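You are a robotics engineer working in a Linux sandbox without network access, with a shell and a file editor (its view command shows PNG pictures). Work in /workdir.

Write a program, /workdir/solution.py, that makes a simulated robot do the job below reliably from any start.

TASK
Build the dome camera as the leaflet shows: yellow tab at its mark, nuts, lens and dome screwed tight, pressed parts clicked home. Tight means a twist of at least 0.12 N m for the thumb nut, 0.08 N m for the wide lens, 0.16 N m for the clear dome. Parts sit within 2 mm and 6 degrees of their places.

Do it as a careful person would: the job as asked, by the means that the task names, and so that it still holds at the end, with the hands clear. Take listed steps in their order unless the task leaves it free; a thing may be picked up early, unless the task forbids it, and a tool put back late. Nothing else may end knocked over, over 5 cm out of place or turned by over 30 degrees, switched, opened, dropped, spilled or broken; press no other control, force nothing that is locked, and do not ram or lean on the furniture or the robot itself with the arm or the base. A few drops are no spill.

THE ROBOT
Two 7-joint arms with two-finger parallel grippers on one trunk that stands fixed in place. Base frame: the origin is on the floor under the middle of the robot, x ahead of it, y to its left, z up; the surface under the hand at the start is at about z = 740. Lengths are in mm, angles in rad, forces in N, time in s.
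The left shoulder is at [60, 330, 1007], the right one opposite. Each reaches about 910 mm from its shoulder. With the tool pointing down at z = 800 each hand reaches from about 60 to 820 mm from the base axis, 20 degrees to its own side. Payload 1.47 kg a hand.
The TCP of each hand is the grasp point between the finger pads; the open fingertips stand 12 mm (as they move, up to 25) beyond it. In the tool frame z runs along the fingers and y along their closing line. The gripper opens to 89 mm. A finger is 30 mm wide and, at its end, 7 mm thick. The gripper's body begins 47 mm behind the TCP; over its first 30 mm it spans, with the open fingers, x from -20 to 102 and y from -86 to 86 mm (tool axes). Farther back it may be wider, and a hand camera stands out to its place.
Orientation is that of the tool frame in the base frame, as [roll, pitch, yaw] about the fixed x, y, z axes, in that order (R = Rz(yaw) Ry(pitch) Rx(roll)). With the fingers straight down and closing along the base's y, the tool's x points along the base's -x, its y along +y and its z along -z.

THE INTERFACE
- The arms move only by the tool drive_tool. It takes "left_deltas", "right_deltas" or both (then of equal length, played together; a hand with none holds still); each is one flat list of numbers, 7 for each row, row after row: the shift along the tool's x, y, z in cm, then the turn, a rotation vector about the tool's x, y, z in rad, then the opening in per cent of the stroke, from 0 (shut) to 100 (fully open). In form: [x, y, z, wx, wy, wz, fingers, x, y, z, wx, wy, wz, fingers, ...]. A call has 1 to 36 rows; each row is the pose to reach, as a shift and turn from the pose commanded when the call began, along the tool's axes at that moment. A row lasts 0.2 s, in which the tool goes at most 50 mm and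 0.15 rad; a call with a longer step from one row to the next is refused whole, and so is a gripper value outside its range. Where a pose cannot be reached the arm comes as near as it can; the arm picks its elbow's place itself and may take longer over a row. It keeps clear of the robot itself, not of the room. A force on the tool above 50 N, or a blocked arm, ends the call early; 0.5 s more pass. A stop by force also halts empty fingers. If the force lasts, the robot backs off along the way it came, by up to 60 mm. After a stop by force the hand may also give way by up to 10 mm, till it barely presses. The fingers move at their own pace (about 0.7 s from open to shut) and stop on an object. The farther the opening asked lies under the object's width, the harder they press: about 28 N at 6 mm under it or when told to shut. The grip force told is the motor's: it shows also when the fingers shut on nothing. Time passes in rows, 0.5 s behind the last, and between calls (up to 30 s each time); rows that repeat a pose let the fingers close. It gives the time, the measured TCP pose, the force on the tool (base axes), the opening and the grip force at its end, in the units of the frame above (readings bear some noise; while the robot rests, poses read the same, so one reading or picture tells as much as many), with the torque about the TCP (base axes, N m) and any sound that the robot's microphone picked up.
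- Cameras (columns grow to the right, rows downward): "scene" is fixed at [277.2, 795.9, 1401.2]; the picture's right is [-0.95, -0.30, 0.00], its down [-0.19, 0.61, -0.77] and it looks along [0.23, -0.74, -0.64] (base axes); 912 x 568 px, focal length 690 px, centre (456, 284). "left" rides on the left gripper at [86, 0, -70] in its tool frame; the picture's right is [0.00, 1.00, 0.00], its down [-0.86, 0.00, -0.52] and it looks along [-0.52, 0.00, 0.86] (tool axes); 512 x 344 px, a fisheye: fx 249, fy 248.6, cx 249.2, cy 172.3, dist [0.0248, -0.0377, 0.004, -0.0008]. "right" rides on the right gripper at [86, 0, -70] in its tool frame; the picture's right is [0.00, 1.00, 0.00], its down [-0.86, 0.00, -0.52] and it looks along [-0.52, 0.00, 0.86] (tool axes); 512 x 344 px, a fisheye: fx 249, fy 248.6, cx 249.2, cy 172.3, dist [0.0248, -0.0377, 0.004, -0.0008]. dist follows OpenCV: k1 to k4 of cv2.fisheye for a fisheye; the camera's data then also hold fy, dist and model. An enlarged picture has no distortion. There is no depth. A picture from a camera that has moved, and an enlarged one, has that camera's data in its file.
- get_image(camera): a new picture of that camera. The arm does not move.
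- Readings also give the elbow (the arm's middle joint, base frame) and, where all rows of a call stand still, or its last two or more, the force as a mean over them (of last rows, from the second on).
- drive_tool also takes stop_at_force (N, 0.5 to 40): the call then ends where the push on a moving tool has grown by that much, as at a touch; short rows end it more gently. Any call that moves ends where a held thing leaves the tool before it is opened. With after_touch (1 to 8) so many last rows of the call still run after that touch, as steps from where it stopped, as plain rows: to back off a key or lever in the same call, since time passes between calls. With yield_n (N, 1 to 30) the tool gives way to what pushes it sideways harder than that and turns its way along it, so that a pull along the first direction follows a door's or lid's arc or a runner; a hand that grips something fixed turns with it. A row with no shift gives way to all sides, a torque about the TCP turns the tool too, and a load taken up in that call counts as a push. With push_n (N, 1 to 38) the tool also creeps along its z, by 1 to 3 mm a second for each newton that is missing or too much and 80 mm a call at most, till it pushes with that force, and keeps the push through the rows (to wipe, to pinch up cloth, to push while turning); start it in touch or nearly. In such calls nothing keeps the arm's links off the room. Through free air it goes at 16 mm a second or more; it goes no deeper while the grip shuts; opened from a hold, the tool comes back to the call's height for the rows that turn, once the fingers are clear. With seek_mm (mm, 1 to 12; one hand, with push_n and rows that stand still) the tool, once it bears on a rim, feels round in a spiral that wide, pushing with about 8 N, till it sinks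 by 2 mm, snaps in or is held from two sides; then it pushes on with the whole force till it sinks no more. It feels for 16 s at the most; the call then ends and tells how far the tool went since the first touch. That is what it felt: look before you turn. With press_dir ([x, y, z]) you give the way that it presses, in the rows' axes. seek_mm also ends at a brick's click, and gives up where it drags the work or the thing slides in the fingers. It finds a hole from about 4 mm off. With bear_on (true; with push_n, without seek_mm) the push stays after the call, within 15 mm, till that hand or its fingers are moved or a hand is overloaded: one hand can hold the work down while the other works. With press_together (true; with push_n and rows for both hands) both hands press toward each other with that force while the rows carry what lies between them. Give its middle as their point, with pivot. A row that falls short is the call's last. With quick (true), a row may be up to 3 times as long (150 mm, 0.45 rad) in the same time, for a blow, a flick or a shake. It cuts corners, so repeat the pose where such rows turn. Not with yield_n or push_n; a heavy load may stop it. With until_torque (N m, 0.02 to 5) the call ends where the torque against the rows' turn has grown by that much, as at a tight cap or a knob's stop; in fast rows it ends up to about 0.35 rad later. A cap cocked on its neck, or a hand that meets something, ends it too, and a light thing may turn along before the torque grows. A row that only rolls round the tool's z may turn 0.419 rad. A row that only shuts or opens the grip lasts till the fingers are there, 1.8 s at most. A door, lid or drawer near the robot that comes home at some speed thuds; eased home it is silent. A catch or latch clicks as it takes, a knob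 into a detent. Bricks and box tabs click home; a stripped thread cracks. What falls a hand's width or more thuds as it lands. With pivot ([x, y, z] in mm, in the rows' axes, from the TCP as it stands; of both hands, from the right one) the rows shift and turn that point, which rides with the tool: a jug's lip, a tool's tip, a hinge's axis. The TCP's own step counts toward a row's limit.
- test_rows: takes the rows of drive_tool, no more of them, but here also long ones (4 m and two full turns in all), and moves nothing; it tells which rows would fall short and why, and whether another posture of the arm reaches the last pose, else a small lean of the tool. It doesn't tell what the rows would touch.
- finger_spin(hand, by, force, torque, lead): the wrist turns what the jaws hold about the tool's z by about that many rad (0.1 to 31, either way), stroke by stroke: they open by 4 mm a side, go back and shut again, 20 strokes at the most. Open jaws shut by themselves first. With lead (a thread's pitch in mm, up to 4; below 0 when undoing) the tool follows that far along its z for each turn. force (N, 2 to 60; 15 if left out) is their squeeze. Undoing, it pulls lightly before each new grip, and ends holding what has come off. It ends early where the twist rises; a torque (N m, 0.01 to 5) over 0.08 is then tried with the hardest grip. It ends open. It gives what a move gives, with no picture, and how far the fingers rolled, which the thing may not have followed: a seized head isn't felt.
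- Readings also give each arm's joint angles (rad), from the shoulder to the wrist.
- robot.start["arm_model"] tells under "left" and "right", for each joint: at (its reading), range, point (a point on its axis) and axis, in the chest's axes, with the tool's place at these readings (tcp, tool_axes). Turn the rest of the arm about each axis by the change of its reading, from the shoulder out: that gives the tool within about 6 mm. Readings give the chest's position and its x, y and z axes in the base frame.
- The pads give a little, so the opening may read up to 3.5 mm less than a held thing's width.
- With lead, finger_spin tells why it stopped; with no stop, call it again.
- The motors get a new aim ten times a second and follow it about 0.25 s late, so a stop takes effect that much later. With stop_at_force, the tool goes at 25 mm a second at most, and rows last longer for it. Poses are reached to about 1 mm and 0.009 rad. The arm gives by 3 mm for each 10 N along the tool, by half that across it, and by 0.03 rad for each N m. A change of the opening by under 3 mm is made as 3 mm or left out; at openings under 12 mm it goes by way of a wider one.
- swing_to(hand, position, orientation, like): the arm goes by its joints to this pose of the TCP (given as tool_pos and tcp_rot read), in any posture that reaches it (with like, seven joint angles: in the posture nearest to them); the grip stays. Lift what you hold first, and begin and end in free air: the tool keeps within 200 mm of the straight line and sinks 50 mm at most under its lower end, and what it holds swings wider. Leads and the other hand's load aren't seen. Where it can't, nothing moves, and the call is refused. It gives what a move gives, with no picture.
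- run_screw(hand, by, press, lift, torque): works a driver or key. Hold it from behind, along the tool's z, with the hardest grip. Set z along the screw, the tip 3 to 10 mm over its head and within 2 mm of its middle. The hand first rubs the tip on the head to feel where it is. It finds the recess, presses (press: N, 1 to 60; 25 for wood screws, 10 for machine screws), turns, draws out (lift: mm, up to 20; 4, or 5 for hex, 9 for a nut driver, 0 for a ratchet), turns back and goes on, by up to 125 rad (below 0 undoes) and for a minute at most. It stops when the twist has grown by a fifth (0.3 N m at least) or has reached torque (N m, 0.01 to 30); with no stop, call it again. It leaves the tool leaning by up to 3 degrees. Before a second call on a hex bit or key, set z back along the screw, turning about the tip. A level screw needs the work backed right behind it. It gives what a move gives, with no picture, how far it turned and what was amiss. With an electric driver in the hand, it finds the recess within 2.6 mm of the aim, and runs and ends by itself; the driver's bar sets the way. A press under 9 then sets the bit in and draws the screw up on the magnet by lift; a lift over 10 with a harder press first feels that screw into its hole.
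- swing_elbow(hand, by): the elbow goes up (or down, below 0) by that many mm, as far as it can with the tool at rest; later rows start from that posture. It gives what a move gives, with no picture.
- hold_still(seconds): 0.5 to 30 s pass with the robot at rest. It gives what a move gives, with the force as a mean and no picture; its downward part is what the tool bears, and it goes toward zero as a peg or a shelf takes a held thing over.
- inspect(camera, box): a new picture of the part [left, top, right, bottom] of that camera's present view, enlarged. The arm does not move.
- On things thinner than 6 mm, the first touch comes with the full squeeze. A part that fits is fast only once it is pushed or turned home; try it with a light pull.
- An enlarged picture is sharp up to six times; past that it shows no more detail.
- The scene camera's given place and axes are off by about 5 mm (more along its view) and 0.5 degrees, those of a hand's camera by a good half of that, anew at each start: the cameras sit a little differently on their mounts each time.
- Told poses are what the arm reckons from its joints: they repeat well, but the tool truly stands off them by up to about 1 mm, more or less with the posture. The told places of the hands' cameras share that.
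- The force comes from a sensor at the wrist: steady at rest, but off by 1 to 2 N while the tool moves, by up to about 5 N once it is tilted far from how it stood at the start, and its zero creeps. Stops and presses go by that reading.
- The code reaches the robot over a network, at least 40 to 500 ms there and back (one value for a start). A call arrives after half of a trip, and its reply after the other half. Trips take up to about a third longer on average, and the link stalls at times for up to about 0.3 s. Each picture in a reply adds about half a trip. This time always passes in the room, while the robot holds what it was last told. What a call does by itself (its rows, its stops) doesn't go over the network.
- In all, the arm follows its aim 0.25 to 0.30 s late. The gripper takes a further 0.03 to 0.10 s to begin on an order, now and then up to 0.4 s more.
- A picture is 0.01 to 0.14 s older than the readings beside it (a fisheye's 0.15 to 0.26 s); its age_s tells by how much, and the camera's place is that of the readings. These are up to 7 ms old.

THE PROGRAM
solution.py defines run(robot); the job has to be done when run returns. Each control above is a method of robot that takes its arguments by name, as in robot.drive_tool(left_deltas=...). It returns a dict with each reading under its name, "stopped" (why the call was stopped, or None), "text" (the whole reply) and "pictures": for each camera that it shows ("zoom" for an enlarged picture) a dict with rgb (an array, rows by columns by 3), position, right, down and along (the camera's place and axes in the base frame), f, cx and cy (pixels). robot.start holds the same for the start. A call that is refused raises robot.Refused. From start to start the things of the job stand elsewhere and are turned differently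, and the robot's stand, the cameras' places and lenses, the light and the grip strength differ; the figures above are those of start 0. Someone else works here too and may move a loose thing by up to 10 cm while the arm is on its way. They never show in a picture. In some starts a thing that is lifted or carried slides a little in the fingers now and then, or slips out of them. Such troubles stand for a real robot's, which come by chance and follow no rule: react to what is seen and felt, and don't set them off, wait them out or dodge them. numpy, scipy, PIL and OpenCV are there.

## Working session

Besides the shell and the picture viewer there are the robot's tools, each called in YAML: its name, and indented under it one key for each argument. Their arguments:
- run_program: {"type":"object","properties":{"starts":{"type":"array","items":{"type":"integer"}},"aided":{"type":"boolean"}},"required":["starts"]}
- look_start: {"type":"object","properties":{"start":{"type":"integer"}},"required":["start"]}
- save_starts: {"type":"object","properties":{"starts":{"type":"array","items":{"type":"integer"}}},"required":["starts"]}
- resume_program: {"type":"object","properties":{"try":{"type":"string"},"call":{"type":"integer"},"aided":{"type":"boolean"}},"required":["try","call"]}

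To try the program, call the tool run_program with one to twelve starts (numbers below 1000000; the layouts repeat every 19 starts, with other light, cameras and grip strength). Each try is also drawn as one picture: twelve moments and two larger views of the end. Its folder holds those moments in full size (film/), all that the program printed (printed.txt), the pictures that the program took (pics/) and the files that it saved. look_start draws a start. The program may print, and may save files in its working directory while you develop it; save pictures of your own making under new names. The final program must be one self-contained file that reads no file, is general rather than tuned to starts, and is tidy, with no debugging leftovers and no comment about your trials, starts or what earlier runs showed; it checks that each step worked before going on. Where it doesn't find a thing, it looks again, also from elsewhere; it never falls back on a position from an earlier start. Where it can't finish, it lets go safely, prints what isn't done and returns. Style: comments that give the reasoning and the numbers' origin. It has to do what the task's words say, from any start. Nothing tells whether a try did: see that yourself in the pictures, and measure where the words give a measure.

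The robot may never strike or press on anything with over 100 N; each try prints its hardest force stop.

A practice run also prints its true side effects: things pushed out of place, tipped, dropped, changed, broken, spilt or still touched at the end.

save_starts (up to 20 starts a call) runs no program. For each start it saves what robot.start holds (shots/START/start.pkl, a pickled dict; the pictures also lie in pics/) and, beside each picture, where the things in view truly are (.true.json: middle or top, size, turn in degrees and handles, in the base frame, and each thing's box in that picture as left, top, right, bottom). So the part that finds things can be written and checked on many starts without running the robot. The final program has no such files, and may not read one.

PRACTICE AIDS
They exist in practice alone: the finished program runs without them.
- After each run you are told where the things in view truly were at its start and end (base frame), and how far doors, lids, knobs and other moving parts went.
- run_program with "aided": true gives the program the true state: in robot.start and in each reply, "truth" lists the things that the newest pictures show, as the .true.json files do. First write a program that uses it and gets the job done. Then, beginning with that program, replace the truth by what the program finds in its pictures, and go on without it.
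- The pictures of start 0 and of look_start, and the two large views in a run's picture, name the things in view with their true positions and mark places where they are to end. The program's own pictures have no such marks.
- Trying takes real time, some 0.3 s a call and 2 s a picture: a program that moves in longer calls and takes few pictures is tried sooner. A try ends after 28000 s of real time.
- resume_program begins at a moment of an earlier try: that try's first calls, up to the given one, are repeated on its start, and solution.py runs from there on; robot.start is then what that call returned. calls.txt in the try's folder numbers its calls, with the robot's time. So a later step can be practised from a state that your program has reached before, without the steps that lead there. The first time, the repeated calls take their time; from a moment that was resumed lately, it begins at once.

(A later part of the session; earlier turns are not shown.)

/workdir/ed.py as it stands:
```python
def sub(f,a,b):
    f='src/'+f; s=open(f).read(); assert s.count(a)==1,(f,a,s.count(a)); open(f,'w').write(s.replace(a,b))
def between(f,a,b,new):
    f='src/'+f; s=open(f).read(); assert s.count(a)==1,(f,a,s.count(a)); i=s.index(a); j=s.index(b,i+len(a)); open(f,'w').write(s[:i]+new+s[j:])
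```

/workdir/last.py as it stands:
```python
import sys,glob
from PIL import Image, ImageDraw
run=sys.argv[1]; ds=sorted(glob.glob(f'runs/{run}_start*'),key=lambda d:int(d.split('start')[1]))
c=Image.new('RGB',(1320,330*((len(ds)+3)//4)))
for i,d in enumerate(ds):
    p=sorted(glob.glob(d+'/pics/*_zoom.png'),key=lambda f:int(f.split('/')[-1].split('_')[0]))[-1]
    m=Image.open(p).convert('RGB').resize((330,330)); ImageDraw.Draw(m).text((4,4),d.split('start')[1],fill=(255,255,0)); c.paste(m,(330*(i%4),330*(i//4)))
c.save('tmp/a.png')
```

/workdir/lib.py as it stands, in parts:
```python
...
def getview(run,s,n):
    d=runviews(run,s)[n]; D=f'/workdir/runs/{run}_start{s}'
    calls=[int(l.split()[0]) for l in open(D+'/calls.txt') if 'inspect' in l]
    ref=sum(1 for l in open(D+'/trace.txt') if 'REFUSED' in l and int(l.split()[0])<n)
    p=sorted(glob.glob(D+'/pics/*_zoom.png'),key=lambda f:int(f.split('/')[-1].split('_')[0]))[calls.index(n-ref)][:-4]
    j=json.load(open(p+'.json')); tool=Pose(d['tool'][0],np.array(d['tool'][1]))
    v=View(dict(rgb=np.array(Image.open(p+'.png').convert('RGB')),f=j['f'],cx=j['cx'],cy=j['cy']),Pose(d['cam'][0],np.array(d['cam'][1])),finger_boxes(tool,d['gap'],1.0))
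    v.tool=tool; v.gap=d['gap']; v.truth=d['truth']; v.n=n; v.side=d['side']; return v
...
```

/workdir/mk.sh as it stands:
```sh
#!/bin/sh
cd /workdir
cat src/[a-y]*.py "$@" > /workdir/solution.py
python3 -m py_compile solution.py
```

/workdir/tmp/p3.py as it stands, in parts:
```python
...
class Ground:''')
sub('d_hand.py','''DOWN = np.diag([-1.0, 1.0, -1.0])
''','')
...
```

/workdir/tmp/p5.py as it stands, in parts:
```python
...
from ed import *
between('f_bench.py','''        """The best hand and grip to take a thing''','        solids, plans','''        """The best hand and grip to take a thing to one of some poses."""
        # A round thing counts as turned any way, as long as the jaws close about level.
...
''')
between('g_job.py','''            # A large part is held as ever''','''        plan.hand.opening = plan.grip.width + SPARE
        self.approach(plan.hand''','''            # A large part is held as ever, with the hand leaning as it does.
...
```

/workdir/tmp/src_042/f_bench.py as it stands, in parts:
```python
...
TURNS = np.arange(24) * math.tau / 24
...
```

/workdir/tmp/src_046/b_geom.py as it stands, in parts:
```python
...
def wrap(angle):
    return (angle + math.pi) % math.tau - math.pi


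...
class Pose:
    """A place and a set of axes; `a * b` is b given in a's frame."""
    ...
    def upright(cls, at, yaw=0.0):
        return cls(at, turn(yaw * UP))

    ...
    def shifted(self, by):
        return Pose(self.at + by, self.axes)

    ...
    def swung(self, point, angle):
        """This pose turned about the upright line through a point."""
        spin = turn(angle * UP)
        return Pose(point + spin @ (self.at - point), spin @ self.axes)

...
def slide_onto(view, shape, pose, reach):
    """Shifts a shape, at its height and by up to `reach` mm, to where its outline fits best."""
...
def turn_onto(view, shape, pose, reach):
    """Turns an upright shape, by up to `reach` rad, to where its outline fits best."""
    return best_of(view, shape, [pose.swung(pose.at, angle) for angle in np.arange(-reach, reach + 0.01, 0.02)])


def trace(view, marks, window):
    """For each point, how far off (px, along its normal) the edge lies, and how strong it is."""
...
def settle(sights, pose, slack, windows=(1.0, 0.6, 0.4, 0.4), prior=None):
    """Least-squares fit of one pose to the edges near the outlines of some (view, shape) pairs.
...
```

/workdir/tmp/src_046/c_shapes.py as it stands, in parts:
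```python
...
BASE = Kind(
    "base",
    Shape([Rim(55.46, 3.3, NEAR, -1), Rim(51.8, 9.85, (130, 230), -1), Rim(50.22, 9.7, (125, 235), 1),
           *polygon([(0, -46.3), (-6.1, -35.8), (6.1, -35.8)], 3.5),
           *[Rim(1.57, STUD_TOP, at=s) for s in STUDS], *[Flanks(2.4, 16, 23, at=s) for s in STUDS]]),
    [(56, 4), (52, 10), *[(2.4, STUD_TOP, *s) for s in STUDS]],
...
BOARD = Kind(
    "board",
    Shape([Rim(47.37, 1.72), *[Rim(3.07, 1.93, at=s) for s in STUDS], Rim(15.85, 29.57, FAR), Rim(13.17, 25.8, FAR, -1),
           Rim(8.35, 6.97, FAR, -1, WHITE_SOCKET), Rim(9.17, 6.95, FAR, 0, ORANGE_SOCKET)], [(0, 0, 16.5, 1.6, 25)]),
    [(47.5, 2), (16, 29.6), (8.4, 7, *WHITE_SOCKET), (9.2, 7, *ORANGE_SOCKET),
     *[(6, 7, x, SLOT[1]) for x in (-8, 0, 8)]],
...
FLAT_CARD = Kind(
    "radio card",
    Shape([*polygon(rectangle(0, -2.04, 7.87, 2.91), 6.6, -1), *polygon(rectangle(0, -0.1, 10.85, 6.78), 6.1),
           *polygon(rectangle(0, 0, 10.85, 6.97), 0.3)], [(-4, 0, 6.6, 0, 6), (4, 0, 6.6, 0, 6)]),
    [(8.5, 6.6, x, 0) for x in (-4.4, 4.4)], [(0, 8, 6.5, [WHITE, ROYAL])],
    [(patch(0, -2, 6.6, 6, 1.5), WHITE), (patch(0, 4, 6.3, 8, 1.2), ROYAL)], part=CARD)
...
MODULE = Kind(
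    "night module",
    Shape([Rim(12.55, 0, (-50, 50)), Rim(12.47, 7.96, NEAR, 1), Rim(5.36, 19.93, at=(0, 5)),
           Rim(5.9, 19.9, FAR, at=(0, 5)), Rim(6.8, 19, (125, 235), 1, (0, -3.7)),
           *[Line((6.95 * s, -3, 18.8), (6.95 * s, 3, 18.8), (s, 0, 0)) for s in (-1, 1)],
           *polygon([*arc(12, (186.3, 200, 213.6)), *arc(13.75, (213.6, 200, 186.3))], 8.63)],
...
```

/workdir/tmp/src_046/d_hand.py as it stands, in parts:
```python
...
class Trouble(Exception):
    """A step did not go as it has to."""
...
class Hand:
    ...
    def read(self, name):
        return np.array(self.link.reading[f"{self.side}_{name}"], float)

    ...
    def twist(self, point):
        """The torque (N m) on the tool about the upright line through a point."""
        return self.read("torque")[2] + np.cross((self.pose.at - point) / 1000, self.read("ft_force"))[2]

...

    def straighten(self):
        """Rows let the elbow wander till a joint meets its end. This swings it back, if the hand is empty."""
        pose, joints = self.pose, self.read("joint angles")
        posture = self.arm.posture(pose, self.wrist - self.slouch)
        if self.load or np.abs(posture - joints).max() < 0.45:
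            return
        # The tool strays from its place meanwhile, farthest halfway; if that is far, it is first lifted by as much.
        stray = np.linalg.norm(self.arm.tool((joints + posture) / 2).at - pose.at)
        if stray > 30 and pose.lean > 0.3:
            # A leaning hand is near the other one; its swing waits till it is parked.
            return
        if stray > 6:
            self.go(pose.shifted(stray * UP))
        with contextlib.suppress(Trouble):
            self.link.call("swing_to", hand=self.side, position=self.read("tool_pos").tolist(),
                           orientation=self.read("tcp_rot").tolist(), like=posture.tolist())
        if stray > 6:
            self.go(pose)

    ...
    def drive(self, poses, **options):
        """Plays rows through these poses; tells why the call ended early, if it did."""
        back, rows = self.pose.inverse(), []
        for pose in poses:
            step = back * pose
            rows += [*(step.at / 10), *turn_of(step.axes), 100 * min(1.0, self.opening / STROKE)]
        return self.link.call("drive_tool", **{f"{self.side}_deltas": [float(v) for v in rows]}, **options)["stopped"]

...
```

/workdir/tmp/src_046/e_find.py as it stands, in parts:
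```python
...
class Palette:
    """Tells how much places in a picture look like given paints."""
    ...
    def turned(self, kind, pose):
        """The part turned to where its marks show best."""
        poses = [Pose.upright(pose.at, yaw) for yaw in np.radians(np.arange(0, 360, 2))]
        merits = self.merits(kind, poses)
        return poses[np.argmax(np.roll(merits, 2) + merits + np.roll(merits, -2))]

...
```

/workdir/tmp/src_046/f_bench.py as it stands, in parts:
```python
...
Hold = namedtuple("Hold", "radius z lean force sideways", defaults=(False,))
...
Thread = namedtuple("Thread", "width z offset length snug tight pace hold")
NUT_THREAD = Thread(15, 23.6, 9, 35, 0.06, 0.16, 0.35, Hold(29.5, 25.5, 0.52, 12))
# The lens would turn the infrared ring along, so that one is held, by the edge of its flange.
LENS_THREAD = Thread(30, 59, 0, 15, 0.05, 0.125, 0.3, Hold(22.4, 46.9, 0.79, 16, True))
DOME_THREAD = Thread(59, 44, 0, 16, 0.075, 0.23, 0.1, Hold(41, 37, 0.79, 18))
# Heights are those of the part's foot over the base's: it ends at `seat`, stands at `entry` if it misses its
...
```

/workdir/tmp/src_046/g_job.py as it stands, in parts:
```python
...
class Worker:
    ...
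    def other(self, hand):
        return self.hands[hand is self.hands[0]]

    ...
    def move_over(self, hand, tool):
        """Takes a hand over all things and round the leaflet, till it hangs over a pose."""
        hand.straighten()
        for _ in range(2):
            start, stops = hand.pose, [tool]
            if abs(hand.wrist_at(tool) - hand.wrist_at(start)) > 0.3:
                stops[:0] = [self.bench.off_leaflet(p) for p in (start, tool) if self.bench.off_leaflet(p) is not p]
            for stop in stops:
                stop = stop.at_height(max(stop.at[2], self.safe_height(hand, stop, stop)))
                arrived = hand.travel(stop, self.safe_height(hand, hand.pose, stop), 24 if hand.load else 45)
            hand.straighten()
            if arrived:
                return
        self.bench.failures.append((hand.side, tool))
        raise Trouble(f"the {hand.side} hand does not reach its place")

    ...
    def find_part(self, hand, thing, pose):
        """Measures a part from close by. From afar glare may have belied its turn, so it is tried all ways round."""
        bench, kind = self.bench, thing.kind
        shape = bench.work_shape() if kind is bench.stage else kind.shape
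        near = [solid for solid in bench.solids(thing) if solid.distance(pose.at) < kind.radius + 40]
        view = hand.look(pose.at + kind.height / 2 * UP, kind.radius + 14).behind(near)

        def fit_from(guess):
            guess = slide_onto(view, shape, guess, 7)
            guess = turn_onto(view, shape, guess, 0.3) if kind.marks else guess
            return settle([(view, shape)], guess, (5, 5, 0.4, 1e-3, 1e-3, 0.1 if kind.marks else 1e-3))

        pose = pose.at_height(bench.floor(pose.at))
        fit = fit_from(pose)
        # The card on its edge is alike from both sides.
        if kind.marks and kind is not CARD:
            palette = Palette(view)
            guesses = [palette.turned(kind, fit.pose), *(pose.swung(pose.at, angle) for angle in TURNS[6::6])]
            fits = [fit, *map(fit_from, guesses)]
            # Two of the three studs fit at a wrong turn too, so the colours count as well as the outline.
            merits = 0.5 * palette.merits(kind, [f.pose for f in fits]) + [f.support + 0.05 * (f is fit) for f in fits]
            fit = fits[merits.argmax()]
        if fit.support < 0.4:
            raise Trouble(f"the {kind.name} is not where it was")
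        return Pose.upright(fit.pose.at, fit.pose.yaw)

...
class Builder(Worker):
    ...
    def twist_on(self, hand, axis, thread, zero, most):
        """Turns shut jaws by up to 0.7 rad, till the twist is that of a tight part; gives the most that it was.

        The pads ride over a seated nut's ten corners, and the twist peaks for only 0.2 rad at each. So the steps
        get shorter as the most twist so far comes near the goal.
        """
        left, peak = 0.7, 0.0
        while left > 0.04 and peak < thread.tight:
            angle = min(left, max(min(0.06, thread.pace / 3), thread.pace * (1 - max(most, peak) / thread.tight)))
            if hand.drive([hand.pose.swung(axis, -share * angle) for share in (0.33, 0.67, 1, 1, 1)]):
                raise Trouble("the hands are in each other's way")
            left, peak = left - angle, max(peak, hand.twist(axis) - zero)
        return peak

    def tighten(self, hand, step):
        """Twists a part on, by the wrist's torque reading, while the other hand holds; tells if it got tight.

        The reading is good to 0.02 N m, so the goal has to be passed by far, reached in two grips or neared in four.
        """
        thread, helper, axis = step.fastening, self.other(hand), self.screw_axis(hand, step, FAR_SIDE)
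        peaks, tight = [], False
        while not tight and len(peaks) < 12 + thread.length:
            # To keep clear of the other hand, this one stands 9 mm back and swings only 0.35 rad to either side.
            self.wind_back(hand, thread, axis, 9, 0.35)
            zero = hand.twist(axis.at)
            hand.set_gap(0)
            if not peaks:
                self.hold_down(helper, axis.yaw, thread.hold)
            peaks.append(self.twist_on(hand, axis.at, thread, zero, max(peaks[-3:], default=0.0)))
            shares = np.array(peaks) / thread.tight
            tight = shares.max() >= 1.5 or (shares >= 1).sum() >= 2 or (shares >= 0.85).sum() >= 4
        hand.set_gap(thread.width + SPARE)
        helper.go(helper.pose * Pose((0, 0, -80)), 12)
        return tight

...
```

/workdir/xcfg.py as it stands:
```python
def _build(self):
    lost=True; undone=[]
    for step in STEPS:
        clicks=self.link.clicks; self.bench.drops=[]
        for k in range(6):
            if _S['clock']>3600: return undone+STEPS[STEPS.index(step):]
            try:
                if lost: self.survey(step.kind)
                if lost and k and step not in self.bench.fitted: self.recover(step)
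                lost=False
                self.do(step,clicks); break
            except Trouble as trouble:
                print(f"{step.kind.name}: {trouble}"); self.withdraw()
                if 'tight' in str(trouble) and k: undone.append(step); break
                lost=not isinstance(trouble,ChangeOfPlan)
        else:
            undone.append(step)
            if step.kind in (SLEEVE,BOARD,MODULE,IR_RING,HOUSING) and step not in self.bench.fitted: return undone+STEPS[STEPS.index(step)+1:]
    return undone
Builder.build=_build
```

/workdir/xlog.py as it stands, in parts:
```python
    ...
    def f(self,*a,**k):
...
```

```bash
cd /workdir; python3 - <<'E'
from ed import *
sub('d_hand.py','''    def straighten(self):
        """Rows let the elbow wander till a joint meets its end. This swings it back, if the hand is empty."""''','''    def straighten(self, alone=True):
        """Rows let the elbow wander till a joint meets its end. This swings it back, if the hand is empty."""''')
sub('d_hand.py','''        if stray > 30 and pose.lean > 0.3:
            # A leaning hand is near the other one; its swing waits till it is parked.
            return
''','''        if stray > 30 and pose.lean > 0.3 and not alone:
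            # A leaning hand's wide swing could reach the other one.
            return
''')
sub('g_job.py','''        hand.straighten()
        for _ in range(2):
''','''        alone = self.other(hand).pose.at[2] > 900
        hand.straighten(alone)
        for _ in range(2):
''')
sub('g_job.py','''            hand.straighten()
            if arrived:''','''            hand.straighten(alone)
            if arrived:''')
sub('f_bench.py','Hold(29.5, 25.5, 0.52, 12)','Hold(29.5, 24.5, 0.52, 12)')
sub('f_bench.py','Hold(41, 37, 0.79, 18)','Hold(41, 39.5, 0.79, 18)')
between('g_job.py','''        The pads ride over a seated nut's ten corners''','    def tighten','''        The first step is short, as the part may be tight already. The pads ride over a seated nut's ten corners,
        and the twist peaks for only 0.2 rad at each; so the steps shorten again as the most twist nears the goal.
        """
        left, peak = 0.7, 0.0
        angle = least = min(0.06, thread.pace / 3)
        while left > 0.04 and peak < thread.tight:
            if hand.drive([hand.pose.swung(axis, -share * angle) for share in (0.33, 0.67, 1, 1, 1)]):
                raise Trouble("the hands are in each other's way")
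            left, peak = left - angle, max(peak, hand.twist(axis) - zero)
            angle = min(left, max(least, thread.pace * (1 - max(most, peak) / thread.tight)))
        return peak

''')
E
cat > t50.py <<'E'
from lib import *
import re,time
rng=np.random.default_rng(0); K={'night module':MODULE,'board':BOARD,'base':BASE,'radio card':FLAT_CARD}
for s in map(int,sys.argv[1:] if 0 else __import__('sys').argv[1:]):
    L=open(f'runs/046_start{s}/trace.txt').read().split('\n'); out=[]
    for i,l in enumerate(L):
        m=re.search(r'GRASP Plan\(\S+ \w+ (night module|board|radio card)\[.*\) \[([^\]]*)\] y(\S+)',l)
        if not m or 'FIT' not in L[i-1] or 'FIT' not in L[i-3] or 'lean0.96' in l: continue
        kind=K[m.group(1)]; n=int(re.search(r'view (\d+)',L[i-1]).group(1)); true=Pose.upright([float(x) for x in m.group(2).split()],math.radians(float(m.group(3))))
        view=getview('046',s,n); shape=kind.shape; palette=Palette(view)
        def fit_from(g):
            g=slide_onto(view,shape,g,7); g=turn_onto(view,shape,g,0.3); return settle([(view,shape)],g,(5,5,0.4,1e-3,1e-3,0.1))
        r=[]
        for k in range(2):
            pose=true.swung(true.at,rng.uniform(0,7)).shifted((*rng.normal(0,1,2),0)); t0=time.time()
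            fit=fit_from(pose); fits=[fit,fit_from(palette.turned(kind,fit.pose))]+[fit_from(pose.swung(pose.at,a)) for a in TURNS[2::2]]
            merits=0.5*palette.merits(kind,[f.pose for f in fits])+[f.support+0.05*(f is fit) for f in fits]
            err=np.array([abs(math.degrees(wrap(f.pose.yaw-true.yaw))) for f in fits]); old=[0,1,4,7,10]
            r.append('%.0f/%.0f m%.2f'%(err[old][merits[old].argmax()],err[merits.argmax()],merits[err<8].max()-merits[err>=8].max() if (err<8).any() else -9))
        out.append(kind.name.split()[-1][:4]+' '+' '.join(r))
    print(s,' | '.join(out),'t%.1f'%(time.time()-t0))
E
(python3 t50.py 68 69 70 71 72 73 > tmp/o1 2>&1 &  python3 t50.py 74 75 76 77 78 79 > tmp/o2 2>&1; wait); cat tmp/o1 tmp/o2 | cut -c1-260
```

```text
68 boar 0/0 m0.50 0/0 m0.54 | card 0/0 m0.24 0/0 m0.29 | modu 0/0 m0.71 0/0 m0.69 t2.5
69 boar 0/0 m0.47 0/0 m0.47 | boar 0/0 m0.54 0/0 m0.54 | card 0/0 m0.45 0/0 m0.45 | modu 0/0 m0.69 0/0 m0.69 t2.6
70 boar 0/0 m0.45 0/0 m0.51 | boar 0/0 m0.58 0/0 m0.58 | card 0/0 m0.42 179/0 m0.20 | modu 0/0 m0.57 15/0 m0.37 t2.7
71 boar 0/0 m0.56 0/0 m0.57 | boar 0/0 m0.58 0/0 m0.57 | card 0/0 m0.33 0/0 m0.30 | modu 0/0 m0.49 177/0 m0.43 t2.4
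72 boar 0/0 m0.65 0/0 m0.61 | boar 0/0 m0.55 0/0 m0.48 | card 0/0 m0.33 0/0 m0.39 | modu 22/0 m0.32 0/0 m0.33 | modu 0/0 m0.34 0/0 m0.24 t2.8
73 boar 0/0 m0.50 0/0 m0.49 | card 0/0 m0.36 0/0 m0.34 | card 0/0 m0.44 0/0 m0.44 | card 0/0 m0.36 1/0 m0.36 | modu 0/0 m0.50 0/0 m0.40 t2.4
74 boar 0/0 m0.55 0/0 m0.59 | boar 0/0 m0.43 0/0 m0.53 | card 0/0 m0.43 0/0 m0.38 | modu 0/0 m0.09 6/0 m0.43 t2.8
75 boar 0/0 m0.48 0/0 m0.53 | card 0/0 m0.42 0/0 m0.52 | modu 0/0 m0.58 0/0 m0.62 t2.7
76 boar 0/0 m0.47 0/0 m0.50 | card 0/0 m0.43 0/0 m0.43 | modu 0/0 m0.68 11/0 m0.40 | modu 0/0 m0.61 13/0 m0.31 t2.9
77 boar 0/0 m0.60 0/0 m0.58 | card 0/0 m0.23 22/0 m0.27 | modu 29/0 m0.52 179/0 m0.51 t2.7
78 boar 0/0 m0.60 0/0 m0.57 | card 0/0 m0.43 0/0 m0.43 | modu 0/0 m0.65 0/0 m0.20 t2.6
79 boar 0/0 m0.61 0/0 m0.61 | card 0/0 m0.44 0/0 m0.49 | card 0/0 m0.37 0/0 m0.32 | modu 0/0 m0.17 0/0 m0.59 t2.7
```

```bash
cd /workdir; sed -i 's/TURNS\[6::6\]/TURNS[2::2]/' src/g_job.py; grep -n "TROUBLE" runs/043_start60/trace.txt | cut -c1-170 | head -8; python3 - <<'E'
import json
last=None
for l in open('runs/043_start60/views.jsonl'):
    v=json.loads(l)
    for t in v['truth'] or []:
        if t['name']=='infrared ring':
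            k=(tuple(round(x/3) for x in t['centre']),t['tilt'])
            if k!=last: print(v['n'],t['centre'],t['tilt'],end=' ; ')
            last=k
E
echo; for f in runs/03[5-8]_start*/trace.txt runs/04[0-6]_start*/trace.txt; do grep -H "left the tool\|no longer in the hand\|has left the hand" $f | grep TROUBLE | awk -F: '{print $1}' | uniq; done | tr '\n' ' ' | sed 's/runs\///g;s/\/trace.txt//g'
```

```text
1081: 718 1364.2   TROUBLE do the right hand was stopped on its way: stopped in row 19 (right hand): the held thing left the tool; the commanded pose is now the measured 
1195: 837 1601.2    TROUBLE press_home the infrared ring does not go home
1268: 905 1722.1    TROUBLE press_home the infrared ring does not go home
1348: 980 1849.9    TROUBLE press_home the infrared ring does not go home
1425:1052 1975.4    TROUBLE press_home the infrared ring does not go home
1502:1124 2101.5    TROUBLE press_home the infrared ring does not go home
1622:1223 2317.1     TROUBLE hold_down the holding hand finds no hold
1733:1324 2538.1     TROUBLE hold_down the holding hand finds no hold
6 [412.0, -242.0, 747.0] 0 ; 727 [556.0, 4.0, 762.0] 50 ; 843 [555.0, 4.0, 761.0] 49 ; 986 [555.0, 4.0, 761.0] 50 ; 1058 [555.0, 4.0, 761.0] 48 ; 1235 [545.0, -3.0, 757.0] 27 ; 1587 [545.0, -2.0, 756.0] 24 ; 1619 [545.0, -1.0, 756.0] 26 ; 1634 [538.0, 4.0, 753.0] 16 ; 1773 [538.0, 9.0, 753.0] 15 ; 1803 [540.0, 10.0, 753.0] 15 ; 1916 [541.0, 15.0, 750.0] 5 ; 
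036_start43 036_start44 036_start45 038_start47 038_start50 043_start58 043_start60 043_start67 046_start72 046_start78 
```

```bash
cd /workdir; awk 'length>120{print FILENAME":"FNR": "length}' src/*.py; python3 mock.py 22 2>&1 | tail -3 | cut -c1-120; ./mk.sh xlog.py xcfg.py; rm -rf tmp/src_047; cp -r src tmp/src_047
```

```text
CRASH TypeError('<lambda>() takes 1 positional argument but 2 were given')
22 t 0 calls 0 pics 0 cpu 0 wr 0 
   reach []
```

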